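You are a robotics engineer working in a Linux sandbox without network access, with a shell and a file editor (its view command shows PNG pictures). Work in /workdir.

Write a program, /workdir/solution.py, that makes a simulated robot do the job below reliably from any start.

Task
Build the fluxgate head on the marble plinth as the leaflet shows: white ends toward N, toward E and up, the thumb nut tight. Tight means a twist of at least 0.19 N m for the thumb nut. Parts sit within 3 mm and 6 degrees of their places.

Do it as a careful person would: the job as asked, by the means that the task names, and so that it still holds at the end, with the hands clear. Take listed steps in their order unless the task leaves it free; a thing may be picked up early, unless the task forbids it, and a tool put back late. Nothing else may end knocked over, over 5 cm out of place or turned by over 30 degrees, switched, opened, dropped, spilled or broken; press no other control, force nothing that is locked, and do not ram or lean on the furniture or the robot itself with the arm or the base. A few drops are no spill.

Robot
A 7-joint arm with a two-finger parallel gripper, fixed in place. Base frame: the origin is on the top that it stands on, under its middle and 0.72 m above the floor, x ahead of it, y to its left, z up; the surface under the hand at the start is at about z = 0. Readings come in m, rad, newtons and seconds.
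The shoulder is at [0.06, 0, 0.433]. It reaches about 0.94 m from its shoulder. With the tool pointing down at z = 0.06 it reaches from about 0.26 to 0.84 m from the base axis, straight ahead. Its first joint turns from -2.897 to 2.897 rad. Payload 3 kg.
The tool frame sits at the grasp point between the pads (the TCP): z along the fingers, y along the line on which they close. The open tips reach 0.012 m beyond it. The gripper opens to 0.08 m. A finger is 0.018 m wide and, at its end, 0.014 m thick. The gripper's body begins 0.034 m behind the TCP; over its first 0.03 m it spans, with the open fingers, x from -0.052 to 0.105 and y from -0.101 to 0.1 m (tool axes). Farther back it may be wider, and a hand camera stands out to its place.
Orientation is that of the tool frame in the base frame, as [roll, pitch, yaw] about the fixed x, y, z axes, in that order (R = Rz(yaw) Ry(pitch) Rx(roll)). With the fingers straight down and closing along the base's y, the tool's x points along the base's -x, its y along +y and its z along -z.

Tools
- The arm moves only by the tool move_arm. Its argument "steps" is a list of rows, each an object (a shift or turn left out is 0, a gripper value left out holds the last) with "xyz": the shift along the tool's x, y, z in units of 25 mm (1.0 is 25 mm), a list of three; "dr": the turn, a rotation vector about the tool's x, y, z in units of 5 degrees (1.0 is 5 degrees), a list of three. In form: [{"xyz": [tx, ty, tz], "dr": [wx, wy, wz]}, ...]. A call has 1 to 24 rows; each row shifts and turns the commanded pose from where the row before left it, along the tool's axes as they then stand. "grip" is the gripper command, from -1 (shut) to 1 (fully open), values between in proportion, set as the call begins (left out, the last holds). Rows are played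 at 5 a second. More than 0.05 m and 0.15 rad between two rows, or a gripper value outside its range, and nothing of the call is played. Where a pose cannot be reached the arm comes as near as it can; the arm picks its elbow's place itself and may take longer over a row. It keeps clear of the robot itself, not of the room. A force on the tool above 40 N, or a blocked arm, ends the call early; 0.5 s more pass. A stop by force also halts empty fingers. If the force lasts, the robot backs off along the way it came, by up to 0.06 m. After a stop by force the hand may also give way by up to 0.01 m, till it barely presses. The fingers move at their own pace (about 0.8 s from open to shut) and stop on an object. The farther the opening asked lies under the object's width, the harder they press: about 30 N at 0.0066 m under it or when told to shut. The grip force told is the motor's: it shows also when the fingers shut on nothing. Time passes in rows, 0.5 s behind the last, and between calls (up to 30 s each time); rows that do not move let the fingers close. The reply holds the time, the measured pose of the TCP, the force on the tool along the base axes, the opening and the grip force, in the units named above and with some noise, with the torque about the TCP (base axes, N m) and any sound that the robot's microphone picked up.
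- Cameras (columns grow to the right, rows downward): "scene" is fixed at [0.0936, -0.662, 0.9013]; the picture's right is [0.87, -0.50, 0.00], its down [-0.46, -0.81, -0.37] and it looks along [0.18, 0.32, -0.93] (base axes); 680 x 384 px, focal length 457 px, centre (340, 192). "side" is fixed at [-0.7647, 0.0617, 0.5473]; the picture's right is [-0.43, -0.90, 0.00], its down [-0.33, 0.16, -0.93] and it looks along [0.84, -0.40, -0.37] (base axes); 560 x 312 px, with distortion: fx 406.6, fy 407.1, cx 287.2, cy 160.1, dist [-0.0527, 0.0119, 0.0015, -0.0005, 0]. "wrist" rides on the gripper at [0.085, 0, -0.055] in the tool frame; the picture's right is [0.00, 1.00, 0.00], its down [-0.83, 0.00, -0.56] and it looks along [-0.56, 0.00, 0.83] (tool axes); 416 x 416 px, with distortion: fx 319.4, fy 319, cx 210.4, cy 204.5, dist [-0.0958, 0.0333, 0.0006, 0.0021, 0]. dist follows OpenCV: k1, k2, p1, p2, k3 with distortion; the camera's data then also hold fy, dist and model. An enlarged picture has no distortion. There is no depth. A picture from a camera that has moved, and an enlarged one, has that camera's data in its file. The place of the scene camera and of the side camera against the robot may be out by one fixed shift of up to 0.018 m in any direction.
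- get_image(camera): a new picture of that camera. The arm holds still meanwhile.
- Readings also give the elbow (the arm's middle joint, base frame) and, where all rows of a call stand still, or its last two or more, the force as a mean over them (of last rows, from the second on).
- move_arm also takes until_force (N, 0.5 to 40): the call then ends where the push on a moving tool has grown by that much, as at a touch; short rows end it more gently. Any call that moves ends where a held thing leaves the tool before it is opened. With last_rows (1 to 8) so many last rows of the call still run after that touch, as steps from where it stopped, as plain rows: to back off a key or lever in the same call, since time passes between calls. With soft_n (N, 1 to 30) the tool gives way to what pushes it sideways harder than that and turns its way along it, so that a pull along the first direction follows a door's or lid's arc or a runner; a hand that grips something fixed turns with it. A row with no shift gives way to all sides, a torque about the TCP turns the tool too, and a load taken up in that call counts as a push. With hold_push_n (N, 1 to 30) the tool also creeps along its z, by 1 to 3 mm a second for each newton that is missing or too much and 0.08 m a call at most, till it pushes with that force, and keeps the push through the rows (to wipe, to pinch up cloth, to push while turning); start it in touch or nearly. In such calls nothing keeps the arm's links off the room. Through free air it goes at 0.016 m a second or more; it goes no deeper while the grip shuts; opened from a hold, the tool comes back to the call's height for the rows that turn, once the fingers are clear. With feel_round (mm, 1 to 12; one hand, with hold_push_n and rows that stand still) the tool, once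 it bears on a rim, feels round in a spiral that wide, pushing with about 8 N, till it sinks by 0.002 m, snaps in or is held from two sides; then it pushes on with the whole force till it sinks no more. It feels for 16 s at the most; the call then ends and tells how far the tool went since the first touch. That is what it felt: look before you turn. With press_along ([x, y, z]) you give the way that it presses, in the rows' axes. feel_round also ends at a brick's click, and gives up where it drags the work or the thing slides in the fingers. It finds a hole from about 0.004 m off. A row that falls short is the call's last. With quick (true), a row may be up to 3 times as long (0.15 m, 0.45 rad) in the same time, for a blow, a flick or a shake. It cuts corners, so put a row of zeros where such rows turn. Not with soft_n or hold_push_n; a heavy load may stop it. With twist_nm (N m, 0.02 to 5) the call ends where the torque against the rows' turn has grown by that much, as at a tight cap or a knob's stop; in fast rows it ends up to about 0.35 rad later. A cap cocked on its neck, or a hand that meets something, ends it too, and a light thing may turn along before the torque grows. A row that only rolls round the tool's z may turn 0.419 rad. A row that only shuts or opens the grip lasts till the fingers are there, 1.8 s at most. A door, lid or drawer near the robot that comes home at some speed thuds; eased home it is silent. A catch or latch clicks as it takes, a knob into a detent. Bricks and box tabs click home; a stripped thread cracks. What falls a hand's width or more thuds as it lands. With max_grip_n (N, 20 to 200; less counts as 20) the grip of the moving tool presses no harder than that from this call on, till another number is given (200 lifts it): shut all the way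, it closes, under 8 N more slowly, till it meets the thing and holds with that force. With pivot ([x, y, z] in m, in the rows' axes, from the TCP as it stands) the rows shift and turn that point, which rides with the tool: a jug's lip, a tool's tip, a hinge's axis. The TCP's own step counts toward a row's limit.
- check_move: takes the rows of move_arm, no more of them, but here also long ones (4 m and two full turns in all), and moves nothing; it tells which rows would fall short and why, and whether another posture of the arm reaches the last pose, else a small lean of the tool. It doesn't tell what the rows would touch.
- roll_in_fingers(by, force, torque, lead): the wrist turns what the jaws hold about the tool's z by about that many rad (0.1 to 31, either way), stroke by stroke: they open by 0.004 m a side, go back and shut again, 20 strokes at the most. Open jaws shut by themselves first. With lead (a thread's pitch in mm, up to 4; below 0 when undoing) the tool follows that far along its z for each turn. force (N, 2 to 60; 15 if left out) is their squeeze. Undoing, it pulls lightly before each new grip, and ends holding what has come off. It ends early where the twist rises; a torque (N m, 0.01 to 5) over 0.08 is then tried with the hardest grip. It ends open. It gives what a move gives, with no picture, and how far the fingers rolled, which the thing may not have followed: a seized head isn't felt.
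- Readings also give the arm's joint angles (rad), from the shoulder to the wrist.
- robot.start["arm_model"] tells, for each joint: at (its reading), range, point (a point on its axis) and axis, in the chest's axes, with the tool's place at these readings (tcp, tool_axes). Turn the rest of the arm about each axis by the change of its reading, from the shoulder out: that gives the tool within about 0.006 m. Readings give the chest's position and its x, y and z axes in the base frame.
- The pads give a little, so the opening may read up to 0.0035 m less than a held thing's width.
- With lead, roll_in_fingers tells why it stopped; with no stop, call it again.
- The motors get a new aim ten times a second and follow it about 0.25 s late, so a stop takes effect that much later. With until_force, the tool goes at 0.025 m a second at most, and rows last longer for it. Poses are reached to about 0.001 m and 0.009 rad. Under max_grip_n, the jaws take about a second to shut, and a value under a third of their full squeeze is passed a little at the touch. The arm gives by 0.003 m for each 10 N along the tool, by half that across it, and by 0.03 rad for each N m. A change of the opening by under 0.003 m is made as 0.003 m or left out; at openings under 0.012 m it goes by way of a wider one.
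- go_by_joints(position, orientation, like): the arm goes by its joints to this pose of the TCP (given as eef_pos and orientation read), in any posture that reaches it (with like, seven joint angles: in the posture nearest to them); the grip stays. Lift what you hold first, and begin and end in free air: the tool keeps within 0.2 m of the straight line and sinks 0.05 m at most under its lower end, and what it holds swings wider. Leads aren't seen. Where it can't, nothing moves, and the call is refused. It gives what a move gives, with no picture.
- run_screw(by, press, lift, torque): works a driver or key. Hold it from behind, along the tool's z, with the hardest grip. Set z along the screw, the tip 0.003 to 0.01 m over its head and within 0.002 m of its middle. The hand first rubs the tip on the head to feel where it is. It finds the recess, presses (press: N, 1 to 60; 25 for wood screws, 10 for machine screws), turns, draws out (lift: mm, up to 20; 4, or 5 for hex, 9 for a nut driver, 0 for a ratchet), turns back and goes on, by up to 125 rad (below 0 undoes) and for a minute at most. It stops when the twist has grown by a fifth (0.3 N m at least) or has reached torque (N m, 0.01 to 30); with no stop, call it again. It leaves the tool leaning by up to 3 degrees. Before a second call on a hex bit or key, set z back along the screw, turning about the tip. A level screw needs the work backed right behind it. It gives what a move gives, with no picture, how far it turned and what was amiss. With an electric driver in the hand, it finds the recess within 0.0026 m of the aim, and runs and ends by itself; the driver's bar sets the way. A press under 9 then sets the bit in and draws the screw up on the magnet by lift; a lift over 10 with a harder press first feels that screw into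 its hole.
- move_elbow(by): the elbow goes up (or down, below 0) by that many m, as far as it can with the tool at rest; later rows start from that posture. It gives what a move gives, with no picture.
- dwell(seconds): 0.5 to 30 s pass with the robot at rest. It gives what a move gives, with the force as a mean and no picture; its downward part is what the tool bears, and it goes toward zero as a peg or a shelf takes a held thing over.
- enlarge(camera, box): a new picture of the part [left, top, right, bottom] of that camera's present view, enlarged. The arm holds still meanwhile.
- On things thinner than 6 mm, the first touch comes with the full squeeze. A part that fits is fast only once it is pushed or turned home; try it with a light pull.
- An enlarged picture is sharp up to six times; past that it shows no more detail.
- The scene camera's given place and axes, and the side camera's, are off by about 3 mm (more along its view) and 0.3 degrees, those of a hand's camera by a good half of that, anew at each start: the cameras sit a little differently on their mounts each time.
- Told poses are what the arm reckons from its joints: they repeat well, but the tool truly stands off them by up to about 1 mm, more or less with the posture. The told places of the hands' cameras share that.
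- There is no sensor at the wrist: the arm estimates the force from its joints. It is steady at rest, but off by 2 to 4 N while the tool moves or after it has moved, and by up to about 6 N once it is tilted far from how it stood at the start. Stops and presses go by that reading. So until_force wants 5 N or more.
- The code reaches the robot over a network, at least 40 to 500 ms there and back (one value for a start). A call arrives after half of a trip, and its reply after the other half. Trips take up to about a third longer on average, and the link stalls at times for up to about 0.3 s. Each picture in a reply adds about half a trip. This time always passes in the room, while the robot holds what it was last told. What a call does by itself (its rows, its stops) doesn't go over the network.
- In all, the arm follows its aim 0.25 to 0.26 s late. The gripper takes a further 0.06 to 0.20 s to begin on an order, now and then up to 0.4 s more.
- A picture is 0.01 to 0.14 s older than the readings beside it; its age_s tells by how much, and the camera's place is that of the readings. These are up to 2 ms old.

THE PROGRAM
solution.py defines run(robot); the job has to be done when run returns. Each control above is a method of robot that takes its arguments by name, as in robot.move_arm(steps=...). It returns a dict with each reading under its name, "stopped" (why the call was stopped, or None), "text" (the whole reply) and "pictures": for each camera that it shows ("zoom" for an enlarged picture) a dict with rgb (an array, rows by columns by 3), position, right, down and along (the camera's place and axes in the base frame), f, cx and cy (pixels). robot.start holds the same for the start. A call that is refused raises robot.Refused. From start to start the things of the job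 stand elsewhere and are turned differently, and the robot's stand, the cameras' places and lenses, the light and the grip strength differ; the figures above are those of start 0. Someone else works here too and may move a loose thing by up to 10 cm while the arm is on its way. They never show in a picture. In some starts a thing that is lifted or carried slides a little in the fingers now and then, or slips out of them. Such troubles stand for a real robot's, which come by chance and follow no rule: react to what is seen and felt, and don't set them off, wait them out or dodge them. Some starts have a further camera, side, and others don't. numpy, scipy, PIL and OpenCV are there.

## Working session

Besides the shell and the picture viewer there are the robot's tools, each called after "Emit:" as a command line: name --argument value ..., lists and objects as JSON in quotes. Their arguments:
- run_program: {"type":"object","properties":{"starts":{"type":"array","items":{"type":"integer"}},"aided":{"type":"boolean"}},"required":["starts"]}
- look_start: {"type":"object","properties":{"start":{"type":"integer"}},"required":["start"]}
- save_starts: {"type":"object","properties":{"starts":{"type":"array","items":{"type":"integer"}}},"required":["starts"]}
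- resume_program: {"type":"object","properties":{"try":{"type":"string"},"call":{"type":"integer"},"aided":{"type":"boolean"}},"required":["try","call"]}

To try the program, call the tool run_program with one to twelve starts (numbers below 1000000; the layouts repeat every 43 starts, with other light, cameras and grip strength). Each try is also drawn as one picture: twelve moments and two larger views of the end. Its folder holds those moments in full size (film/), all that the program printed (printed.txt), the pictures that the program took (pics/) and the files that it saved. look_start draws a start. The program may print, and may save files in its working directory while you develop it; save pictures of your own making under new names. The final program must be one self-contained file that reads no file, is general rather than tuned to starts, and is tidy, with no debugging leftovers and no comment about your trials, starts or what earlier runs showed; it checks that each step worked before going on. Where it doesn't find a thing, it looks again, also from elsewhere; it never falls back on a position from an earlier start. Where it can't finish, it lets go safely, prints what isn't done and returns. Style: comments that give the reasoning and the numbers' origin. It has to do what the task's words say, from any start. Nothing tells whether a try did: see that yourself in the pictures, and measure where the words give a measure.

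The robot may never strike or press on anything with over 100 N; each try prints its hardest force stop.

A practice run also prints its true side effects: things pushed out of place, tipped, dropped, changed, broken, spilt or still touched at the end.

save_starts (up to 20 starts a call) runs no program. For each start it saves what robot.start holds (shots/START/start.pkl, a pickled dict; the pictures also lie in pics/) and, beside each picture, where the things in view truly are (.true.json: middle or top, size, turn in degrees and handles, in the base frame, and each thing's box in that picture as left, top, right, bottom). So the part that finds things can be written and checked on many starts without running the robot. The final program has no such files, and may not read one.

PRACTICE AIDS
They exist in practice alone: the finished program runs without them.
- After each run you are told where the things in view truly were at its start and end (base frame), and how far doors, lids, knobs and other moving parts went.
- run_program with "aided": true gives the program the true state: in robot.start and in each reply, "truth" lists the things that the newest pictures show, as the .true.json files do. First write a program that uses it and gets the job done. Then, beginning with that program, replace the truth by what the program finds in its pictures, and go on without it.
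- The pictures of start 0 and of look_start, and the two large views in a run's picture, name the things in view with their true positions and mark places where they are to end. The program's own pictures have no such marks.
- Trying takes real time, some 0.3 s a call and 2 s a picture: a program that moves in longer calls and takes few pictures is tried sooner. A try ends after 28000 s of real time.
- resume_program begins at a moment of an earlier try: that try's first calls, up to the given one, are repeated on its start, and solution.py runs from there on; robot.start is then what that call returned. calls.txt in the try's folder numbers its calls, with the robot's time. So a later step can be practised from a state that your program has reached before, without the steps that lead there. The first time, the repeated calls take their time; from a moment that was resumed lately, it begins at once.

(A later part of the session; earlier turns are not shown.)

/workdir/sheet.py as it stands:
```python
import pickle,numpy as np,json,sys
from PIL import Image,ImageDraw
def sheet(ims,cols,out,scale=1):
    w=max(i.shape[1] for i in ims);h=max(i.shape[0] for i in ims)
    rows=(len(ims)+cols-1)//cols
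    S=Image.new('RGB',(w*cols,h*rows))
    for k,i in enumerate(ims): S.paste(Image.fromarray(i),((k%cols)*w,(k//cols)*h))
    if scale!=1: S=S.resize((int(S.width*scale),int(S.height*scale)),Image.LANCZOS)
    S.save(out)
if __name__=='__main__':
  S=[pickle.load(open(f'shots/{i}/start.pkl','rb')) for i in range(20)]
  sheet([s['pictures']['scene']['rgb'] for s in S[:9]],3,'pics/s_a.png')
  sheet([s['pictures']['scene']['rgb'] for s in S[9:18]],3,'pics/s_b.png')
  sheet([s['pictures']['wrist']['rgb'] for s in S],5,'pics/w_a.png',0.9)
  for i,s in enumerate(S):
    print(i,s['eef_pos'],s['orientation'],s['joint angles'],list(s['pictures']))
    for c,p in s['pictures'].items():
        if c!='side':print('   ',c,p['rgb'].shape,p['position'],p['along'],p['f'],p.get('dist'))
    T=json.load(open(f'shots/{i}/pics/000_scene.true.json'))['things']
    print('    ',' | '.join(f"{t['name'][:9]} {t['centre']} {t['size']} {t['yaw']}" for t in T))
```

```bash
cd /workdir && cat src/e_job.py; cat dev/hooks.py
```

```text
# ---------------------------------------------------------------- the job

# How each part may lie: the shape that tells it, that shape's pose over the table, the part's pose on it.
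SAME = np.eye(4)
ON_SIDE = frame(turn=(0, np.pi / 2, 0))
LIES = {'red sensor': [(PARTS['red sensor'], frame(0.008 * UP), SAME)],
        'green sensor': [(PARTS['green sensor'], frame(0.008 * UP), SAME)],
        'blue sensor': [(BLOCK, SAME, frame(0.005 * UP)), (PARTS['blue sensor'], raised(ON_SIDE, 0.008), SAME)],
        'clamp strap': [(PARTS['clamp strap'], frame(0.014 * UP), SAME), (PARTS['clamp strap'], SAME, SAME)],
        'thumb nut': [(PARTS['thumb nut'], SAME, SAME)]}

IN_HAND = (3 * MM, 0.4 * MM, 2 * MM, 0.015, 0.06, 0.015)    # the pads leave a part free only along their faces
LOOSE = (3 * MM,) * 3 + (0.06,) * 3
CLEAR, SURE = 0.6, 0.8      # of an outline's share that is in place: a wrong pose has under 0.6, most true ones over 0.8
TIGHT = 0.19        # N m, as the task asks
TWIST = 0.3         # N m: what the nut gets, for the wrist reads a twist only to about 0.05 N m


class Eye:
    """The hand's camera."""

    def __init__(self, arm):
        self.arm = arm
        self.wide = View(arm.robot.start['pictures']['wrist'])
        self.place = inv(arm.pose) @ self.wide.told
        self.mount = np.eye(4)

    def view(self, points=None, margin=0.01):
        """A picture without distortion: the whole view, or the part of it round some points."""
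        size = self.wide.size
        low, side = np.zeros(2), size
        if points is not None:
            camera = self.arm.pose @ self.place
            pixels = self.wide.project(points, camera)
            pad = margin * self.wide.f / norm(points.mean(0) - camera[:3, 3])
            side = np.clip(np.ptp(pixels, axis=0).max() + 2 * pad, size / 5, size)
            low = np.clip((pixels.min(0) + pixels.max(0) - side) / 2, 0, size - side)
        reply = self.arm.robot.enlarge(camera='wrist', box=[int(n) for n in (*low, *(low + side))])
        return View(reply['pictures']['zoom'], self.mount, [(hand_shape(self.arm.opening), self.arm.pose)])

    def facing(self, point, distance, yaw, pitch=0.0):
        """The tool's pose that has a point in the middle of the picture."""
        tool = pointing_down(yaw, pitch)
        return frame(point - apply(tool @ self.place, distance * UP)) @ tool


class Job:
    def __init__(self, robot):
        self.robot = robot
        self.arm = Arm(robot)
        self.eye = Eye(self.arm)
        self.places = {'table': SAME, 'stand': SAME}
        self.planner = Planner(self.arm, self.places)
        self.scene_mount = SAME
        self.load = None
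        self.seated = []        # the parts that are in their seats

    # ------------------------------------------------------------ getting about

    def travel(self, way, opening=None, name=None):
        """Takes the hand to the outer end of a way."""
        goal, opening = way[-1], opening or self.arm.opening
        if near(self.arm.pose, goal, 0.03, 0.2):
            return self.arm.move(goal)
        up, over, posture = self.planner.route(way, opening, name, self.load)
        if not near(self.arm.pose, up, 0.005):
            self.arm.move(up)
        if np.abs(over - posture).max() > 0.02:
            self.arm.swing(over)
        self.arm.swing(posture, goal)

    def overviews(self, scene=True):
        """Pictures of the whole work: the scene camera's, then the hand's from several sides."""
        def toward(turn):
            return flat(*self.arm.chain.shoulder[:2], max(bearing + turn * DEG, -150 * DEG))

        camera = View(self.robot.start['pictures']['scene']).pose
        bearing = self.arm.chain.bearing(self.places['plinth'][:3, 3] if 'plinth' in self.places
                                         else camera[:3, 3] - camera[:3, 2] * camera[2, 3] / camera[2, 2])
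        if scene:
            # The arm steps aside to the right, over open floor; wall and leaflet are to the left.
            self.travel([toward(-80) @ frame((0.42, 0, 0.34)) @ pointing_down(np.pi)])
            yield View(self.robot.get_image(camera='scene')['pictures']['scene'], self.scene_mount)
        for turn, radius in itertools.product((0, -30, 25), (0.4, 0.65, 0.25)):
            try:
                self.travel([self.planner.aloft(self.eye.facing(
                    apply(toward(turn), (radius, 0, 0)), 0.42,
                    yaw_of(toward(turn)) + (np.pi if radius > 0.3 else np.pi / 2), 15 * DEG))])
            except Setback:
                continue
            self.arm.rest()
            yield self.eye.view()

    # ------------------------------------------------------------ seeing

    def others(self, *but):
        """What may hide a thing or stand behind it."""
        things = self.planner.things('table', 'wall', *but)
        if self.load and self.load.name not in but:
            things.append((PARTS[self.load.name], self.arm.pose @ self.load.held))
        return things

    def survey(self):
        """Finds the plinth and the leaflet, calibrates the hand's camera, and notes where the parts seem to be."""
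        self.spot_plinth(View(self.robot.start['pictures']['scene']))
        for scene in self.overviews():
            if self.spot_plinth(scene) and self.spot_leaflet(scene):
                break
        else:
            raise Setback('the plinth and the leaflet were not both found')
        rough = self.places['plinth']
        views = self.calibrate()
        # The first picture's camera is off by as much as the plinth was in it.
        shift = frame((self.places['plinth'][:3, 3] - rough[:3, 3]) * (1, 1, 0))
        self.scene_mount = inv(scene.told) @ shift @ scene.pose
        scene.pose = shift @ scene.pose
        self.places['leaflet'] = self.places['wall'] = fit(
            [scene, *views], LEAFLET, shift @ self.places['leaflet'], self.others('leaflet'), reaches=(12, 8, 5))[0]
        for view in itertools.chain([scene], self.overviews(scene=False)):
            for name in [name for name in PARTS if name not in self.places]:
                for score, pose in self.candidates(name, view, self.places['plinth'][:3, 3], 0.5)[:1]:
                    if score > 0.85:        # parts come to 0.9 and more, other things to 0.8 at most
                        self.put(name, pose)
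            if all(name in self.places for name in PARTS):
                break

    def spot_plinth(self, view):
        found = search(view, PLINTH, SAME, self.arm.chain.shoulder, 0.8, self.planner.things('table', 'wall', 'plinth'), 72)
        if found and found[0][0] > 0.55:
            self.places['plinth'] = fit([view], PLINTH, found[0][1], reaches=(6, 4, 3))[0]
        return 'plinth' in self.places

    def spot_leaflet(self, view):
        plinth = self.places['plinth'][:3, 3]
        for score, pose in search(view, LEAFLET, SAME, plinth, 0.55, [(STAND, SAME)], 120, 0.008):
            if score > 0.7 and apply(inv(pose), plinth)[1] < -0.15:          # it faces the plinth
                self.places['leaflet'] = self.places['wall'] = pose
                return True
        return False

    def calibrate(self):
        """The plinth seen from three sides gives both its place and the camera's true mount."""
        middle, views = apply(self.places['plinth'], 0.05 * UP), []
        for turns in ((180, 160, 200), (80, 100, 60, 120), (280, 260, 240)):
            for turn in turns:
                try:
                    self.travel([self.planner.aloft(self.eye.facing(
                        middle, 0.23, self.arm.chain.bearing(middle) + turn * DEG), TRAVEL)])
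                except Setback:
                    continue
                self.arm.rest()
                views.append(self.eye.view())
                if len(views) == 1:
                    self.sight_plinth(views)
                    middle = apply(self.places['plinth'], 0.05 * UP)
                break
        level = flat(*self.places['plinth'][:2, 3], yaw_of(self.places['plinth']))
        plinth, share, mount = fit(views, PLINTH, level, reaches=(5, 3, 2, 1.2, 0.8), mount=SAME)
        if share < CLEAR or len(views) < 2:
            raise Setback('the plinth could not be measured')
        self.places['plinth'], self.eye.mount = plinth, mount
        return views

    def sight_plinth(self, views):
        """Measures the plinth anew; what is already on it goes along."""
        old = flat(*self.places['plinth'][:2, 3], yaw_of(self.places['plinth']))
        others = self.others('plinth')
        pose, share, _ = fit(views, PLINTH, old, others)
        if share < CLEAR:
            for _, guess in search(views[0], PLINTH, SAME, old[:3, 3], 0.16, turns=90)[:1]:
                pose, share, _ = fit(views, PLINTH, guess, others, reaches=(6, 4, 2.5, 1.5, 0.8))
        if share < CLEAR * 0.8:
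            raise Setback('the plinth is not where it was')
        self.places['plinth'] = pose
        self.places.update({name: pose @ SEATS[name] for name in self.seated})

    def put(self, name, pose):
        """Notes a part's place, and that of the holder it is on."""
        self.places[name] = pose
        if name == 'blue sensor' and pose[2, 2] > 0.9 and pose[2, 3] < 0.02:
            self.places['block'] = flat(*pose[:2, 3], 0)
        if name == 'clamp strap' and abs(pose[2, 3] - 0.014) < 0.003:
            self.places['rest'] = flat(*pose[:2, 3], yaw_of(pose)) @ frame((0.002, 0, 0))

    def candidates(self, name, view, around, reach):
        """(likeness, pose) of what may be the part in a picture, the likeliest first."""
        others = self.others(name, {'blue sensor': 'block', 'clamp strap': 'rest'}.get(name))
        found = []
        for rank, (shape, lie, offset) in enumerate(LIES[name]):
            turns = 1 if lie[2, 2] ** 2 > 0.9 and name in ROUND else 72
            found += [(score - 0.03 * rank, pose @ offset)
                      for score, pose in search(view, shape, lie, around, reach, others, turns)[:2]]
        return sorted(found, key=lambda candidate: -candidate[0])

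    def sight(self, name):
        """Measures a part that the hand is over. Tells whether it was there."""
        self.arm.rest()
        shape, old = PARTS[name], self.places[name]
        for reach in (0.025, 0.16):
            view = self.eye.view(apply(old, shape.corners) if reach < 0.1 else None, reach)
            found = self.candidates(name, view, apply(old, shape.middle), reach + shape.radius / 2)
            best = CLEAR, None
            for guess in [old] + [pose for score, pose in found[:3] if score > 0.7]:
                self.put(name, guess)
                pose, share, _ = fit([view], shape, guess, self.others(name))
                if share > best[0]:
                    best = share, pose
                if share > SURE:
                    break
            if best[1] is not None:
                self.put(name, best[1])
                return True
        del self.places[name]
        return False

    def find(self, name):
        """Looks for a part all over, and goes over whatever may be it."""
        for view in self.overviews():
            for score, pose in self.candidates(name, view, self.places['plinth'][:3, 3], 0.55)[:2]:
                self.put(name, pose)
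                grip = self.planner.choose(name)[0] if score > 0.6 else None
                if grip:
                    self.travel(self.planner.approach(grip.tool), grip.opening, name)
                    if self.sight(name):
                        return
                self.places.pop(name, None)
        raise Setback(f'the {name} is nowhere to be seen')

    def sight_load(self, views):
        """Measures how the part sits in the fingers, where it may have slid or swung."""
        name, tool = self.load.name, self.arm.pose
        shape, pose = PARTS[name], tool @ self.load.held
        slides = np.array([tool @ frame((x * MM, 0, z * MM), (0, swing * DEG, 0)) @ self.load.held for x, z, swing in
                           itertools.product(range(-24, 25, 3), range(-6, 13, 3), range(-30, 31, 5))])
        pose, share, _ = fit(views, shape, pose, self.others(name), IN_HAND, tool)
        if share < SURE:
            slid, better, _ = fit(views, shape, slides[likeness(views[0], shape, slides).argmax()],
                                  self.others(name), IN_HAND, tool)
            if better > share + 0.08:
                pose, share = slid, better
        if share < CLEAR * 0.8:
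            raise Setback(f'the {name} is not seen in the fingers')
        self.load = self.load._replace(held=inv(tool) @ pose)

    def is_home(self, name):
        """Whether a part lies in its seat: within half of what the task allows."""
        self.arm.rest()
        seat = self.places['plinth'] @ SEATS[name]
        views = [self.eye.view(), self.eye.view(apply(seat, PARTS[name].corners))]
        self.sight_plinth(views)
        seat = self.places['plinth'] @ SEATS[name]
        pose, share, _ = fit(views, PARTS[name], seat, self.others(name), LOOSE)
        self.places[name] = pose
        axis = 2 if name in ROUND else 0
        return (share > CLEAR and norm(apply(pose, PARTS[name].middle) - apply(seat, PARTS[name].middle)) < 2 * MM
                and angle(pose[:3, axis], seat[:3, axis]) < 4 * DEG)

    # ------------------------------------------------------------ handling

    def reach(self, name):
        """Takes the hand over a part and gives a grip on it, chosen by what the hand's camera sees there."""
        barred, seen = [], False
        for _ in range(12):
            if name not in self.places:
                self.find(name)
            grip = self.planner.choose(name, barred)[0]
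            if grip is None:
                break
            way = self.planner.approach(grip.tool)
            if not (seen and near(self.arm.pose, way[2], 0.03, 0.2)):
                self.travel(way, grip.opening, name)
                seen = self.sight(name)
            elif self.arm.can_follow(way[1], way[0], *self.planner.lift(grip.tool)[1:]):
                return grip
            else:
                barred.append(grip.tool)
        raise Setback(f'the hand cannot get at the {name}')

    def pick(self, name):
        """Takes a part. It is measured again just before the fingers go down, for it may have been moved."""
        grip = self.reach(name)
        way, before = self.planner.approach(grip.tool), self.places[name]
        self.arm.open_to(grip.opening)
        self.arm.move(way[1])
        if not self.sight(name) or not near(before, self.places[name], 4 * MM):
            self.arm.move(way[2])
            raise Setback(f'the {name} has moved')
        tool = frame((self.places[name][:3, 3] - before[:3, 3]) * (1, 1, 0)) @ grip.tool
        self.arm.move(backed(tool, POISE - 0.004))
        self.arm.play([backed(tool, POISE - 0.007), tool], 3 * MM, until_force=8.0)
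        if not near(self.arm.pose, tool, 2.5 * MM):
            self.arm.move(*way[1:])
            raise Setback(f'the fingers met something on the way to the {name}')
        self.arm.open_to(0)
        if not self.holds(grip.width):
            self.arm.open_to(grip.opening)
            self.arm.move(*way[1:])
            raise Setback(f'the fingers did not close on the {name}')
        # The pads centre the part along y; along x and z it lies off by as much as the hand did.
        held = frame((inv(self.arm.pose) @ tool)[:3, 3] * (1, 0, 1)) @ grip.held
        if name in ROUND:       # its marks toward the camera
            held = held @ flat(0, 0, np.arctan2(*-apply(inv(held), self.eye.place[:3, 3])[1::-1]))
        self.load = Load(name, grip.width, held)
        del self.places[name]
        self.arm.move(*self.planner.lift(tool)[1:], step=0.012)
        self.arm.rest()
        self.sight_load([self.eye.view(apply(self.arm.pose @ self.load.held, PARTS[name].corners), 0.02)])

    def holds(self, width):
        return -4.5 * MM < self.arm.opening - width < 3 * MM        # the pads give by up to 3.5 mm

    def release(self):
        name, width, held = self.load
        self.places[name] = self.arm.pose @ held
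        self.arm.open_to(width + 0.005)
        self.load = None
        self.arm.move(*self.planner.entrance(self.arm.pose, name)[1:], step=0.012)

    def set_aside(self, anew=True):
        """Lays the load on the table, as a rule to take it again in a better grip."""
        tool, name = self.planner.layby(self.load, anew), self.load.name
        self.travel(self.planner.entrance(tool, name), self.load.width, name)
        self.arm.move(raised(tool, 0.008))
        self.arm.feel(raised(tool, -0.003), force=6.0)
        self.release()

    def aim(self, tool):
        """Measures the load and the plinth in the same pictures, and corrects the tool's berth by that."""
        name, _, held = self.load
        spot = inv(self.places['plinth']) @ tool @ held
        self.arm.rest()
        corners = np.vstack([apply(pose @ held, PARTS[name].corners) for pose in (self.arm.pose, tool)])
        views = [self.eye.view(), self.eye.view(corners)]
        self.sight_load(views)
        self.sight_plinth(views)
        aimed = self.places['plinth'] @ spot @ inv(self.load.held)
        if not near(aimed, tool, 4 * MM, 4 * DEG):
            raise Setback(f'the {name} has slid in the fingers, or the plinth has been moved')
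        return aimed

    def seat(self, tool):
        """Brings the load into its seat, with the tool in the given berth; the nut only onto its thread."""
        name = self.load.name
        self.travel(self.planner.entrance(tool, name), self.load.width, name)
        tool = self.aim(tool)
        self.arm.move(raised(tool, ENTRY[name] + 0.012), raised(tool, ENTRY[name] + 0.004))
        tool = self.aim(tool)
        self.arm.move(raised(tool, ENTRY[name]))
        if not (self.thread(tool) if name == 'thumb nut' else self.lower(tool)):
            self.arm.move(raised(tool, ENTRY[name]), step=0.005)
            raise Setback(f'the {name} did not go in')

    def lower(self, tool):
        """Lowers the load till it bears, and tells whether that is at the berth.

        A part that has missed its seat stays at least 4 mm higher. There the robot feels
        for the opening; the strap passes two in a row, the blue sensor and the stud.
        """
        def height():
            return self.arm.pose[2, 3] - tool[2, 3]

        for _ in range(2):
            self.arm.feel(raised(tool, height() - 0.002), raised(tool, -0.004))
            rim = height()
            if rim < 2.5 * MM or not self.holds(self.load.width):
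                break
            self.arm.feel_round()
            if height() > rim - 2 * MM:
                break
            tool = raised(self.arm.pose, -height())
        return height() < 2.5 * MM and self.holds(self.load.width)

    def thread(self, tool):
        """Slides the nut down to the thread and turns it on under a light push, till it stands a light pull."""
        if not self.lower(raised(tool, THREAD)):
            return False
        self.arm.play([self.arm.pose @ flat(0, 0, FIRST_TURN)], 0.025, hold_push_n=5)
        height = self.arm.pose[2, 3]
        self.arm.feel(raised(self.arm.pose, 0.005), force=5.0)
        return self.arm.pose[2, 3] - height < 3 * MM and self.holds(self.load.width)

    def tighten(self):
        """Runs the threaded nut down, and tells whether it stopped at full depth with the twist asked for."""
        self.load = None
        left = 2 * np.pi * THREAD / PITCH - FIRST_TURN
        for _ in range(12):
            # A call has time for 15 rad. The last has to begin well before the nut bears, to feel the twist rise.
            stopped = self.arm.roll(min(left - 4, 12) if left > 6 else left + 6, torque=TWIST) or ''
            left -= abs(self.arm.reply['fingers rolled'])
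            slipped = re.search(r'about ([\d.]+) N m', stopped)
            twist = TWIST if 'rose to the torque' in stopped else float(slipped[1]) if slipped else 0
            if twist > TIGHT + 0.03 and left < 2 * np.pi:
                return True
            if stopped or left < 0:         # it stuck too soon or the fingers slipped: back a little, and anew
                self.arm.roll(-1.5)
                left = max(left, 0) + 1.5
        return False

    # ------------------------------------------------------------ the steps

    def take_stock(self):
        """After a setback: notes whether the load is gone, and then takes the fingers up."""
        self.arm.rest()
        if self.load and not self.holds(self.load.width):
            self.load = None
            self.arm.play([raised(self.arm.pose, 0.03)], 0.01)

    def install(self, name):
        """Puts a part in, going back a step for whatever does not work."""
        for _ in range(8):
            try:
                if not self.load:
                    self.pick(name)
                berths = self.planner.seatings(self.load)
                if not berths:
                    self.set_aside()
                    continue
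                self.seat(berths[0][1])
                if name == 'thumb nut':
                    return
                self.release()
                if self.is_home(name):
                    return
                print(f'Once more: the {name} is not in its seat.')
            except Setback as setback:
                print(f'Once more: {setback}.')
                self.take_stock()
        raise Setback(f'the {name} could not be put in')

    def build(self):
        self.survey()
        for name in PARTS:
            self.install(name)
            if name == 'thumb nut' and not self.tighten():
                raise Setback('the thumb nut did not come tight')
            self.seated.append(name)

    def withdraw(self):
        """Lets go of what is still held, and takes the hand well clear."""
        self.take_stock()
        if self.load:
            try:
                self.set_aside(anew=False)
            except Setback:
                self.arm.feel(raised(self.arm.pose, -self.arm.pose[2, 3]), force=6.0)
        if self.arm.reply['finger_force'] > 5:
            self.arm.open_to(self.arm.opening + 0.012)
        self.arm.play([raised(self.arm.pose, 0.03), self.planner.aloft(self.arm.pose, TRAVEL + 0.04)], 0.015)


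def run(robot):
    job = Job(robot)
    try:
        job.build()
    except (Setback, robot.Refused) as setback:
        print(f'Stopped: {setback}.')
    job.withdraw()
    missing = [name for name in PARTS if name not in job.seated]
    print(f'Not done: {", ".join(missing)}.' if missing else 'The head is built and the thumb nut is tight.')


# ================================================================ development hooks
import pickle as _pickle, time as _time, traceback as _tb
from PIL import Image as _Image
_n = [0]; _T0 = _time.time(); _fits = []; _job = [None]
_names = {id(v): k for k, v in SHAPES.items()}
def _p(T): return f'{(T[:3,3]*1e3).round(1).tolist()} yaw {yaw_of(T)/DEG:.1f} tilt {np.degrees(np.arccos(min(1,abs(T[2,2])))):.1f}'
_View_init = View.__init__
def _vi(self, picture, *a, **k):
    _View_init(self, picture, *a, **k); self.picture = picture
View.__init__ = _vi
_fit = fit
def fit(views, shape, pose, others=(), *a, **k):
    r = _fit(views, shape, pose, others, *a, **k); _n[0] += 1
    nm = _names.get(id(shape))
    print(f'   fit#{_n[0]} {nm} share {r[1]:.2f} {_p(r[0])} d {((r[0]-pose)[:3,3]*1e3).round(1).tolist()}'
          + (f' mount {(r[2][:3,3]*1e3).round(2)} {(turn_of(r[2])/DEG).round(2)}' if r[2] is not None else ''))
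    _fits.append(dict(n=_n[0], views=[(v.picture, v.pose, [(h[1], _job[0].arm.opening) for h in v.hand]) for v in views], name=nm, pose=pose,
                      others=[(_names.get(id(s)), p) for s, p in others], a=a, k=k, result=r))
    return r
def _trace(cls, name, show=lambda s, a, r: ''):
    f = getattr(cls, name)
    def g(self, *a, **k):
        try: r = f(self, *a, **k)
        except Setback as e:
            if not getattr(e, 'told', 0): print(f'!! {name}: {e}'); e.told = 1
            raise
        print(f'{name} {show(self, a, r)}'); return r
    setattr(cls, name, g)
_st = lambda s: f"t={s.reply['t']} {_p(s.pose)} F={s.reply['contact_force']} w={s.opening} {(s.reply['stopped'] or '')[:110]}{' HEARD ' + str(s.reply['heard']) if s.reply.get('heard') else ''}"
_trace(Arm, 'play', lambda s, a, r: f"err {((s.pose-a[0][-1])[:3,3]*1e3).round(1).tolist()} " + _st(s) + (' SOUND ' + str(s.reply.get('sound')) if s.reply.get('sound') else ''))
_trace(Arm, 'swing', lambda s, a, r: f"dq {np.abs(s.joints-a[0]).max():.2f} q {s.joints.round(1).tolist()} " + _st(s))
_trace(Arm, 'open_to', lambda s, a, r: f"{a[0]:.3f} f={s.reply['finger_force']} " + _st(s))
_trace(Arm, 'feel_round', lambda s, a, r: _st(s))
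_trace(Arm, 'roll', lambda s, a, r: f"by {a[0]:.1f} rolled {s.reply.get('fingers rolled')} strokes {s.reply.get('strokes')} " + _st(s))
_trace(Job, 'lower', lambda s, a, r: f'=== {r} h {(s.arm.pose[2,3]-a[0][2,3])*1e3:.1f}')
_trace(Job, 'thread', lambda s, a, r: f'=== {r}')
_trace(Arm, 'can_follow', lambda s, a, r: str(r))
_trace(Planner, 'choose', lambda s, a, r: a[0] + (f' cost {r[0].cost:.1f} direct {r[1]} {_p(r[0].tool)} x {inv(r[0].held)[0,3]*1e3:.0f} o {r[0].opening}' if r[0] else ' NONE'))
_trace(Job, 'sight_load', lambda s, a, r: f"held {(s.load.held[:3,3]*1e3).round(2).tolist()} x {s.load.held[:3,0].round(3).tolist()} z {s.load.held[:3,2].round(3).tolist()}")
_trace(Job, 'candidates', lambda s, a, r: a[0] + ' ' + ' '.join(f'{c[0]:.2f}@{(c[1][:3,3]*1e3).round().astype(int).tolist()}' for c in r[:3]))
for _m in ('survey', 'is_home', 'pick', 'seat', 'tighten', 'set_aside', 'find', 'install'):
    _trace(Job, _m, lambda s, a, r: f"=== {a[0] if a and isinstance(a[0], str) else ''} {r if r is not None else ''} real {_time.time()-_T0:.0f}s")
_Job_init = Job.__init__
def _ji(self, robot): _Job_init(self, robot); _job[0] = self
Job.__init__ = _ji
_run = run
def run(robot):
    import sys as _sys, io as _io
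    _out = _sys.stdout; _log = open('trace.txt', 'w')
    class _Tee:
        buf = ''
        def write(self, t):
            _log.write(t); self.buf += t
            while '\n' in self.buf:
                l, self.buf = self.buf.split('\n', 1)
                if l.startswith(('Once', 'Stopped', 'Not done', 'The head', 'Traceback', '  File', 'feel_round', 'set_aside', 'find ')) or 'Error' in l or 'HEARD' in l: _out.write(l[:200] + '\n')
        def flush(self): _log.flush()
    _sys.stdout = _Tee()
    try: _run(robot)
    except Exception: print(_tb.format_exc())
    finally: _pickle.dump(_fits, open('fits.pkl', 'wb')); _log.close(); _sys.stdout = _out; print(f'real {_time.time()-_T0:.0f}s')
```

```bash
cd /workdir && ls runs | tail -20; ls runs/019_start3 runs/019_start3/film; cat dev/t_plan.py dev/t_dense.py dev/ov.py dev/refit.py; ls dev; ls shots | tr '\n' ' '
```

```text
010_start6
011_start6
012_start6
013_start6
014_start6
015_start6
016_start6
017_start6
018_start1
018_start11
018_start5
018_start8
019_start0
019_start12
019_start13
019_start14
019_start2
019_start3
019_start4
019_start7
runs/019_start3:
calls.txt
film
film.png
fits.pkl
pics
printed.txt
solution.py
trace.txt

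runs/019_start3/film:
00_0s.png
01_13s.png
02_33s.png
03_52s.png
04_68s.png
05_85s.png
06_104s.png
07_125s.png
08_149s.png
09_206s.png
10_267s.png
11_313s.png
exec(open('dev/t_find.py').read().split("if __name__")[0]+open('src/c_arm.py').read()+open('src/d_plan.py').read())
class R: pass
def setup(i):
    s=pickle.load(open(f'shots/{i}/start.pkl','rb')); T=truth(i); r=R(); r.start=s; arm=Arm(r)
    if 'leaflet' not in T: T['leaflet']=search(View(s['pictures']['scene']),LEAFLET,np.eye(4),T['marble plinth'][:3,3],0.5,[(STAND,np.eye(4))],120,0.008)[0][1]
    pl={'table':np.eye(4),'stand':np.eye(4),'plinth':T['marble plinth'],'leaflet':T['leaflet'],'wall':T['leaflet'],'block':T['block'],'rest':raised(T['clamp strap'],-.014)@frame((.002,0,0)),'blue sensor':raised(T['block'],.005)}
    for n in PARTS:
        if n in T: pl[n]=T[n]
    return arm,pl,Planner(arm,pl)
if __name__=='__main__':
  for i in map(int,sys.argv[1:] or range(20)):
    arm,pl,P=setup(i); line=f'{i:2d}'
    for n in PARTS:
        t0=time.time(); g,ok=P.choose(n)
        if g is None: line+=f' | {n[:3]} NONE'
        else:
            z=g.tool[:3,2]; h=g.held
            line+=f' | {n[:3]} {"ok" if ok else "RE"} c{g.cost:.1f} p{np.degrees(np.arcsin(g.tool[2,0])):.0f} r{np.degrees(np.arcsin(g.tool[2,1])):.0f} x{inv(h)[0,3]*1e3:.0f} o{g.opening*1e3:.0f}'
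        line+=f' {time.time()-t0:.0f}s'
        pl[n]=pl['plinth']@SEATS[n]
    print(line,flush=True)
exec(open('dev/t_plan.py').read().split("if __name__=='__main__':\n  for i in map")[0])
i=int(sys.argv[1]); n='red sensor'
arm,pl,P=setup(i); rng=np.random.default_rng(0); out=[]
pose=pl[n]
for _ in range(14000):
    x=rng.uniform(-44,44); sk=rng.uniform(-62,62); p=rng.uniform(-45,45); r=rng.uniform(-8,8); fl=rng.integers(2)
    T=frame(apply(pose,(x*MM,0,.007)))@pointing_down(yaw_of(pose)+fl*np.pi+sk*DEG,p*DEG,r*DEG)
    pts=apply(T,HAND_SKIN); g=1
    for k in ('stand','leaflet','plinth','table'):
        g=min(g,clearance([(SHAPES[k],pl[k])],pts,0,g))
        if g<.004: break
    if g<.004: continue
    qs=[(arm.chain.solve(T,arm.chain.guess(T,sw)),sw) for sw in (0,.4,-.4,.8,-.8)]
    out.append((g,f'x{x:.0f} sk{sk:.0f} p{p:.0f} r{r:.0f} fl{fl} '+' '.join(f'{sw}:{arm.chain.slack(q):.2f}' for q,sw in qs if q is not None)))
print(len(out))
for g,t in sorted(out)[::-1][:14]: print(f'{g*1e3:.0f}',t)
"""overlay recorded fits: python dev/ov.py RUN n n n"""
import sys,pickle,glob,time; sys.path[:0]=['dev','.']
exec(''.join(open(f).read() for f in sorted(glob.glob('src/*.py'))))
import sheet
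def load(run):
    return {f['n']:f for f in pickle.load(open(glob.glob(f"runs/{run}*")[0]+'/fits.pkl','rb'))}
def unpack(f):
    views=[]
    for pic,pose,hand in f['views']:
        v=View(pic,hand=[(hand_shape(o),p) for p,o in hand]); v.pose=pose; v.rgb=pic['rgb']; views.append(v)
    return views,SHAPES[f['name']],[(SHAPES[n],p) for n,p in f['others']]
def draw(v,shape,pose,others,k=1.5):
    im=cv2.resize(v.rgb,None,fx=k,fy=k,interpolation=cv2.INTER_CUBIC)
    pts,px,ac,st=outline(v,shape,pose,others)
    if len(pts):
        grain=norm(apply(pose,shape.middle)-v.eye)/v.f/MM
        off,cl=find_edges(v,px,ac,st,max(3,round(.8/grain)))
        for p,o,c in zip(px,off,cl):
            col=(255,0,255) if c==0 else (0,255,0) if abs(o*grain)<max(.4,grain) else (255,255,0)
            cv2.circle(im,tuple(np.round(((p+.5)*k-.5)*8).astype(int)),8,col,-1,cv2.LINE_AA,3)
    return im
if __name__=='__main__':
    F=load(sys.argv[1]); ims=[]
    for a in sys.argv[2:]:
        n,*sel=a.split(':'); f=F[int(n)]; views,shape,others=unpack(f)
        for j,v in enumerate(views):
            if not sel or str(j) in sel: ims.append(draw(v,shape,f['result'][0],others))
    sheet.sheet(ims,min(3,len(ims)),'pics/v.png')
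"""refit the recorded fits with the present code: python dev/refit.py RUN..."""
import sys; runs=sys.argv[1:]; sys.argv=['x']
exec(open('/workdir/dev/ov.py').read().split("if __name__")[0])
for run in runs:
    F=load(run); rows={}
    for n,f in F.items():
        if f['result'][1]<.38 or f['name']=='leaflet' or f['k'].get('mount') is not None: continue
        views,shape,others=unpack(f)
        r=fit(views,shape,f['pose'],others,*f['a'],**f['k'])
        d=norm(apply(r[0],shape.middle)-apply(f['result'][0],shape.middle))*1e3
        rows.setdefault(f['name'],[]).append((n,f['result'][1],r[1],d))
    for k,v in rows.items():
        v=np.array(v); print(run,k,len(v),'old',v[:,1].mean().round(3),'new',v[:,2].mean().round(3),'min',v[:,2].min().round(2),'moved',[(int(a[0]),round(a[1],2),round(a[2],2),round(a[3],1)) for a in v.tolist() if a[3]>.4])
base.py
chk.py
exp_head.py
hooks.py
leaf.py
leaf_med.npy
meas.py
meas2.py
meas3.py
ov.py
pl.pkl
refit.py
t_dense.py
t_find.py
t_hand.py
t_leaf.py
t_leaf2.py
t_look.py
t_plan.py
t_wall.py
t_why.py
vis0.py
0 1 10 11 12 13 14 15 16 17 18 19 2 3 4 5 6 7 8 9 
```

View /workdir/start0/pics/000_scene.png

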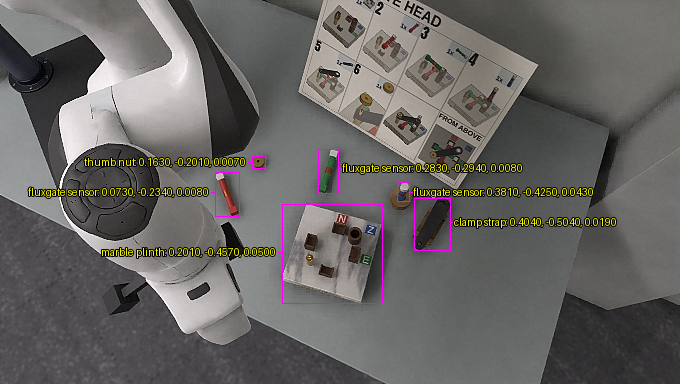

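```bash
cd /workdir && grep -n "choose clamp" runs/019_start3/trace.txt | head -3; awk '/install === blue/{f=1} f' runs/019_start3/trace.txt | cut -c1-190 | head -60
```

```text
134:choose clamp strap cost 8.6 direct True [882.0, 117.3, 29.8] yaw -31.7 tilt 35.0 x 44 o 0.068
139:choose clamp strap cost 8.6 direct True [881.7, 118.1, 29.9] yaw -32.0 tilt 35.0 x 44 o 0.068
install === blue sensor  real 271s
choose clamp strap cost 8.6 direct True [882.0, 117.3, 29.8] yaw -31.7 tilt 35.0 x 44 o 0.068
swing dq 0.01 q [0.2, 1.0, -0.0, 1.3, -0.9, 0.5, -1.6] t=206.5 [844.8, 140.2, 160.4] yaw -31.7 tilt 35.1 F=[0.4, -2.3, -0.4] w=0.0207 
swing dq 0.01 q [0.2, 1.2, -0.0, 1.2, -1.0, 0.5, -1.6] t=207.8 [845.3, 140.2, 92.0] yaw -31.8 tilt 35.1 F=[-1.8, -0.9, -0.9] w=0.0207 
candidates clamp strap 1.00@[894, 76, 14] 0.95@[897, 73, 0] 0.62@[891, 103, 0]
   fit#35 clamp strap share 0.83 [895.3, 76.3, 14.1] yaw 108.0 tilt 0.0 d [-0.5, 0.7, 0.1]
choose clamp strap cost 8.6 direct True [881.7, 118.1, 29.9] yaw -32.0 tilt 35.0 x 44 o 0.068
can_follow True
open_to 0.068 f=0.0 t=241.1 [845.0, 140.2, 91.6] yaw -31.8 tilt 35.0 F=[-1.3, -0.5, -0.9] w=0.0677 
play err [0.3, -0.3, 0.1] t=242.3 [869.3, 125.7, 51.3] yaw -31.8 tilt 35.0 F=[-0.6, -1.2, -0.9] w=0.0677 
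candidates clamp strap 0.97@[895, 75, 14] 0.84@[897, 65, 0] 0.79@[885, 128, 14]
   fit#36 clamp strap share 0.95 [895.3, 76.1, 14.3] yaw 108.1 tilt 0.0 d [-0.0, -0.2, 0.2]
play err [0.4, -0.3, -0.3] t=245.6 [871.3, 124.3, 47.6] yaw -32.0 tilt 34.8 F=[-0.9, -1.6, -1.3] w=0.0677 
play err [-0.5, -0.6, 0.4] t=248.1 [881.1, 117.3, 30.3] yaw -31.8 tilt 35.1 F=[-1.7, -1.3, -0.8] w=0.0677 
open_to 0.000 f=29.5 t=250.3 [881.7, 118.6, 31.0] yaw -31.7 tilt 35.0 F=[-2.4, -1.8, 0.0] w=0.0289 
play err [-0.8, -0.5, -1.0] t=252.8 [854.1, 134.1, 94.0] yaw -32.2 tilt 35.0 F=[-2.0, -1.2, -0.6] w=0.0289 
   fit#37 clamp strap share 0.09 [891.9, 109.1, 78.1] yaw 147.0 tilt 1.6 d [0.3, -1.5, 0.8]
   fit#38 clamp strap share 0.26 [899.5, 105.9, 65.1] yaw 147.7 tilt 19.5 d [-3.9, 2.6, -2.8]
!! sight_load: the clamp strap is not seen in the fingers
Once more: the clamp strap is not seen in the fingers.
play err [0.1, 0.5, -0.1] t=258.0 [854.2, 134.6, 159.9] yaw -32.2 tilt 35.0 F=[-1.7, -1.6, -1.0] w=0.0289 
swing dq 0.01 q [0.0, 0.7, -0.0, 1.7, -0.3, 1.3, -0.3] t=260.8 [624.9, -35.8, 180.9] yaw -152.6 tilt 34.9 F=[-1.6, -0.5, 0.6] w=0.0289 
   fit#39 clamp strap share 0.17 [585.4, -56.2, 164.4] yaw 28.0 tilt 1.1 d [-0.3, -0.2, 0.1]
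   fit#40 clamp strap share 0.21 [584.3, -56.5, 152.1] yaw 26.9 tilt 7.4 d [-2.8, -1.3, 0.6]
!! sight_load: the clamp strap is not seen in the fingers
Once more: the clamp strap is not seen in the fingers.
play err [-0.0, -0.5, 0.1] t=266.0 [625.1, -35.9, 181.1] yaw -153.0 tilt 34.8 F=[-0.8, -0.6, -0.1] w=0.0289 
   fit#41 clamp strap share 0.21 [584.4, -55.3, 166.6] yaw 26.4 tilt 1.6 d [-1.3, 0.4, 2.5]
   fit#42 clamp strap share 0.15 [561.9, -64.7, 177.0] yaw 25.1 tilt 8.8 d [-2.7, 1.8, 4.4]
!! sight_load: the clamp strap is not seen in the fingers
Once more: the clamp strap is not seen in the fingers.
play err [0.3, 0.6, -0.2] t=271.1 [625.4, -34.8, 180.8] yaw -153.4 tilt 35.3 F=[0.3, 0.3, 0.7] w=0.0289 
   fit#43 clamp strap share 0.14 [584.2, -54.9, 166.2] yaw 26.4 tilt 2.3 d [-1.5, 0.1, 2.2]
   fit#44 clamp strap share 0.15 [589.7, -52.7, 166.0] yaw 27.1 tilt 4.8 d [-0.2, 0.2, 2.8]
!! sight_load: the clamp strap is not seen in the fingers
Once more: the clamp strap is not seen in the fingers.
play err [0.3, 0.5, -0.4] t=276.2 [625.4, -34.9, 180.6] yaw -152.5 tilt 35.3 F=[-1.2, -0.2, 1.2] w=0.0289 
   fit#45 clamp strap share 0.14 [584.9, -55.0, 165.9] yaw 26.8 tilt 2.6 d [-1.1, 0.4, 1.9]
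   fit#46 clamp strap share 0.37 [577.5, -59.7, 158.2] yaw 27.1 tilt 5.4 d [0.6, 0.4, 4.4]
!! sight_load: the clamp strap is not seen in the fingers
Once more: the clamp strap is not seen in the fingers.
play err [-0.8, -0.2, 0.5] t=281.3 [624.3, -35.6, 181.5] yaw -153.0 tilt 34.7 F=[-0.1, -1.1, 0.9] w=0.0289 
   fit#47 clamp strap share 0.18 [584.9, -56.0, 165.3] yaw 27.8 tilt 1.9 d [-0.1, -0.5, 0.9]
   fit#48 clamp strap share 0.23 [585.2, -54.1, 136.8] yaw 25.7 tilt 25.0 d [-1.5, 0.4, -2.3]
!! sight_load: the clamp strap is not seen in the fingers
Once more: the clamp strap is not seen in the fingers.
play err [0.5, -0.4, 0.3] t=286.3 [625.6, -35.8, 181.3] yaw -153.0 tilt 34.8 F=[-0.4, -0.3, 0.5] w=0.0289 
   fit#49 clamp strap share 0.14 [585.8, -55.1, 160.1] yaw 26.2 tilt 4.6 d [-0.4, 0.7, -4.3]
   fit#50 clamp strap share 0.12 [602.9, -46.8, 151.0] yaw 26.3 tilt 2.5 d [1.3, 1.2, -1.5]
!! sight_load: the clamp strap is not seen in the fingers
Once more: the clamp strap is not seen in the fingers.
play err [0.1, 0.7, 0.2] t=291.3 [625.2, -34.7, 181.2] yaw -152.5 tilt 35.2 F=[-0.3, -0.9, -0.3] w=0.0289 
   fit#51 clamp strap share 0.16 [584.6, -54.9, 165.6] yaw 26.9 tilt 1.4 d [-1.3, 0.3, 1.2]
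   fit#52 clamp strap share 0.12 [599.0, -47.4, 141.7] yaw 26.5 tilt 20.6 d [0.7, 1.3, -0.9]
!! sight_load: the clamp strap is not seen in the fingers
Once more: the clamp strap is not seen in the fingers.
!! install: the clamp strap could not be put in
Stopped: the clamp strap could not be put in.
swing dq 0.01 q [0.4, 0.7, 0.0, 1.8, -0.1, 1.3, -0.1] t=299.2 [558.2, 176.8, 160.0] yaw -152.5 tilt 34.9 F=[-0.8, -2.3, 0.5] w=0.0289 
swing dq 0.01 q [0.4, 0.8, 0.0, 1.7, -0.1, 1.2, -0.1] t=301.2 [558.2, 176.9, 103.5] yaw -152.5 tilt 34.8 F=[-1.4, 1.2, 1.1] w=0.0289 
```

View /workdir/runs/019_start3/film.png

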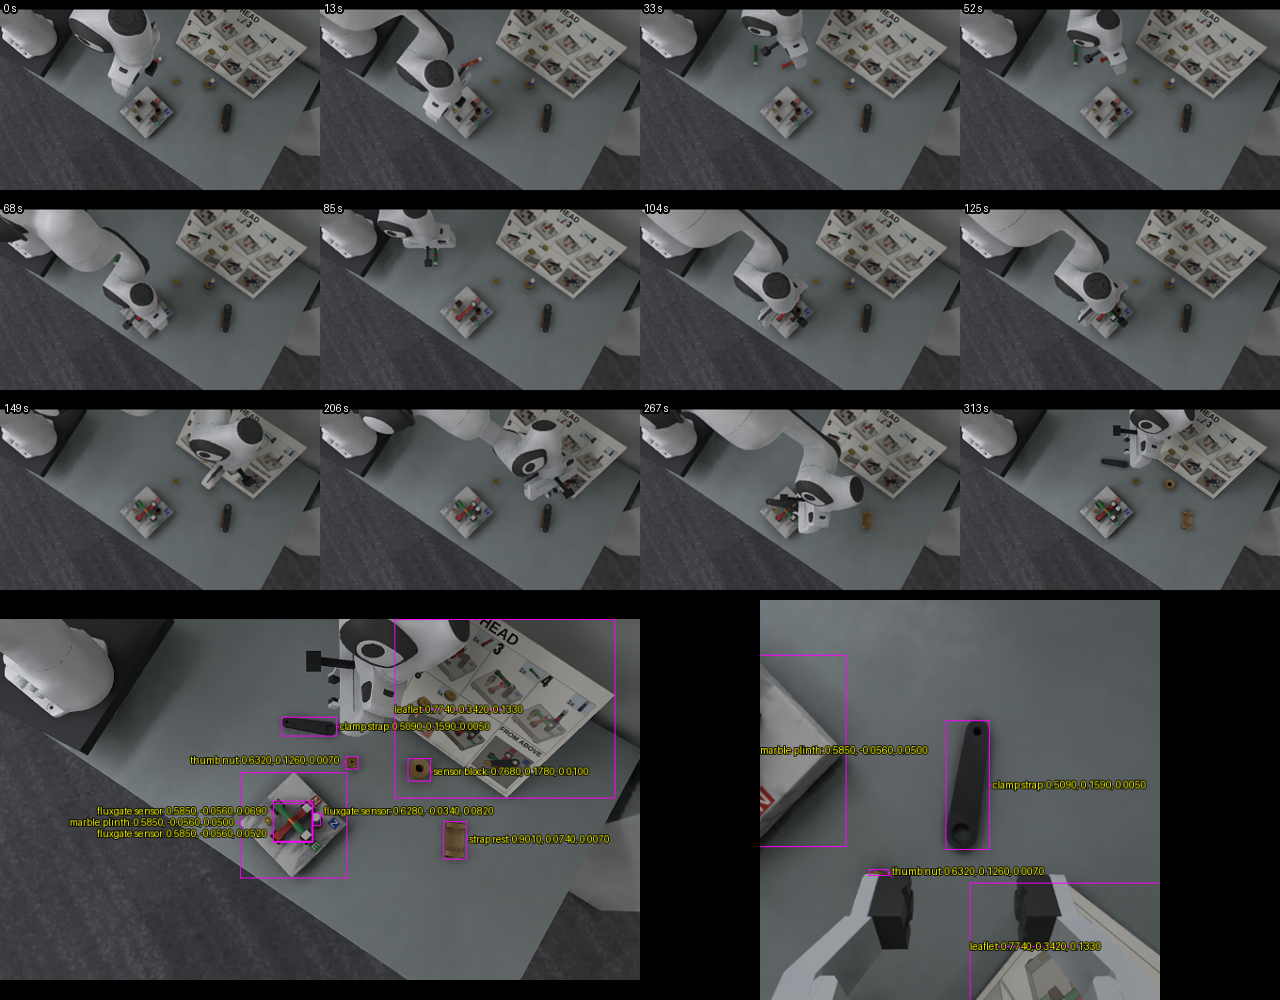

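```bash
cd /workdir && cat sheet.py; python - <<'E'
import sheet,glob
from PIL import Image
import numpy as np
ims=[np.array(Image.open(glob.glob(f'shots/{i}/pics/*scene.png')[0]).convert('RGB')) for i in (9,10,13,15)]
sheet.sheet(ims,2,'pics/v.png')
E
cat dev/t_why.py; sed -n 1,30p dev/t_find.py
```

```text
import pickle,numpy as np,json,sys
from PIL import Image,ImageDraw
def sheet(ims,cols,out,scale=1):
    w=max(i.shape[1] for i in ims);h=max(i.shape[0] for i in ims)
    rows=(len(ims)+cols-1)//cols
    S=Image.new('RGB',(w*cols,h*rows))
    for k,i in enumerate(ims): S.paste(Image.fromarray(i),((k%cols)*w,(k//cols)*h))
    if scale!=1: S=S.resize((int(S.width*scale),int(S.height*scale)),Image.LANCZOS)
    S.save(out)
if __name__=='__main__':
  S=[pickle.load(open(f'shots/{i}/start.pkl','rb')) for i in range(20)]
  sheet([s['pictures']['scene']['rgb'] for s in S[:9]],3,'pics/s_a.png')
  sheet([s['pictures']['scene']['rgb'] for s in S[9:18]],3,'pics/s_b.png')
  sheet([s['pictures']['wrist']['rgb'] for s in S],5,'pics/w_a.png',0.9)
  for i,s in enumerate(S):
    print(i,s['eef_pos'],s['orientation'],s['joint angles'],list(s['pictures']))
    for c,p in s['pictures'].items():
        if c!='side':print('   ',c,p['rgb'].shape,p['position'],p['along'],p['f'],p.get('dist'))
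    T=json.load(open(f'shots/{i}/pics/000_scene.true.json'))['things']
    print('    ',' | '.join(f"{t['name'][:9]} {t['centre']} {t['size']} {t['yaw']}" for t in T))
exec(open('dev/t_plan.py').read().split("if __name__=='__main__':\n  for i in map")[0])
i=int(sys.argv[1]); n=[k for k in PARTS if k.startswith(sys.argv[2])][0]
arm,pl,P=setup(i); print(n,pl[n][:3,3],yaw_of(pl[n])/DEG,'plinth',pl['plinth'][:2,3],yaw_of(pl['plinth'])/DEG)
out=[]
for g in grips(n,pl[n]):
    pts=np.vstack([apply(g.tool,finger_skin(g.opening)),apply(g.tool,HAND_SKIN)])
    gaps={k:clearance([(SHAPES[k],p)],pts) for k,p in pl.items() if k not in (n,'table')}
    k=min(gaps,key=gaps.get)
    if gaps[k]<0.003: continue
    why=''
    path=P.approach(g.tool); path.append(P.aloft(path[-1],TRAVEL))
    for j,p in enumerate([path[0]]+stations(path,.015)):
        if P.hand_gap(p,g.opening,n)<=0:
            pts=np.vstack([apply(p,finger_skin(g.opening)),apply(p,HAND_SKIN)])
            gg={k:clearance([(SHAPES[k],pp)],pts) for k,pp in pl.items() if k not in (n,'table')}
            kk=min(gg,key=gg.get); why+=f' hand@{j} {kk} {gg[kk]*1e3:.0f}'; break
    q=arm.chain.solve(g.tool)
    sk=(yaw_of(g.tool@g.held)-yaw_of(pl[n]))/DEG
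    out.append(f'c{g.cost:.1f} x{inv(g.held)[0,3]*1e3:.0f} yaw{yaw_of(g.tool)/DEG:.0f} sk{(sk+180)%360-180:.0f} p{np.degrees(np.arcsin(g.tool[2,0])):.0f} r{np.degrees(np.arcsin(g.tool[2,1])):.0f} {k} {gaps[k]*1e3:.0f} {"noIK" if q is None else q.round(1)} {why} eff {P.effort(n,g)}')
print(len(out)); print('\n'.join(out[:22]))
import sys,pickle,json,time; sys.path[:0]=['dev','.']
exec(open('src/a_shapes.py').read()+open('src/b_vision.py').read())
def truth(i):
    T={}
    for c in ('scene','wrist','side'):
        try: L=json.load(open(f'shots/{i}/pics/000_{c}.true.json'))['things']
        except FileNotFoundError: continue
        for t in L: T.setdefault((t['name'],tuple(t['centre'])),t)
    T=list(T.values()); out={}
    bars=[t for t in T if t['size'][0]==0.096]
    for t in T:
        F=flat(*t['centre'][:2],t['yaw']*DEG)
        if t['size'][0]==0.096: out['red sensor' if t is bars[0] else 'green sensor']=raised(F,.008)
        elif t['name']=='fluxgate sensor': out['block']=F
        elif t['name']=='clamp strap': out[t['name']]=raised(F,.014)@frame((-.002,0,0))
        else: out[t['name']]=F
    return out
if __name__=='__main__':
  for i in range(20):
    s=pickle.load(open(f'shots/{i}/start.pkl','rb')); v=View(s['pictures']['scene']); T=truth(i); t0=time.time(); line=f'{i:2d} '
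    oth=[(STAND,np.eye(4))]+([(LEAFLET,T['leaflet'])] if 'leaflet' in T else [])
    for name,shape,lie,turns in [('marble plinth',PLINTH,np.eye(4),60),('red sensor',PARTS['red sensor'],frame(.008*UP),48),('green sensor',PARTS['green sensor'],frame(.008*UP),48),('block',BLOCK,np.eye(4),1),('clamp strap',PARTS['clamp strap'],frame(.014*UP),60),('thumb nut',PARTS['thumb nut'],np.eye(4),1)]:
        c=T['marble plinth'][:3,3]
        F=search(v,shape,lie,(0.2,0) if shape is PLINTH else c,0.8 if shape is PLINTH else 0.5,oth,turns)
        if shape is PLINTH: oth.append((PLINTH,T[name])); sh=F[0][1][:2,3]-c[:2] if F and norm(F[0][1][:2,3]-c[:2])<.04 else np.zeros(2)
        e=[norm(p[:2,3]-sh-T[name][:2,3]) for _,p in F]
        k=int(np.argmin(e)) if F else None
        if k is None or e[k]>0.025: line+=f'| {name[:3]} MISS    {F[0][0] if F else 0:.2f}     '
        else:
            dy=(yaw_of(F[k][1])-yaw_of(T[name])+np.pi)%(2*np.pi)-np.pi
```

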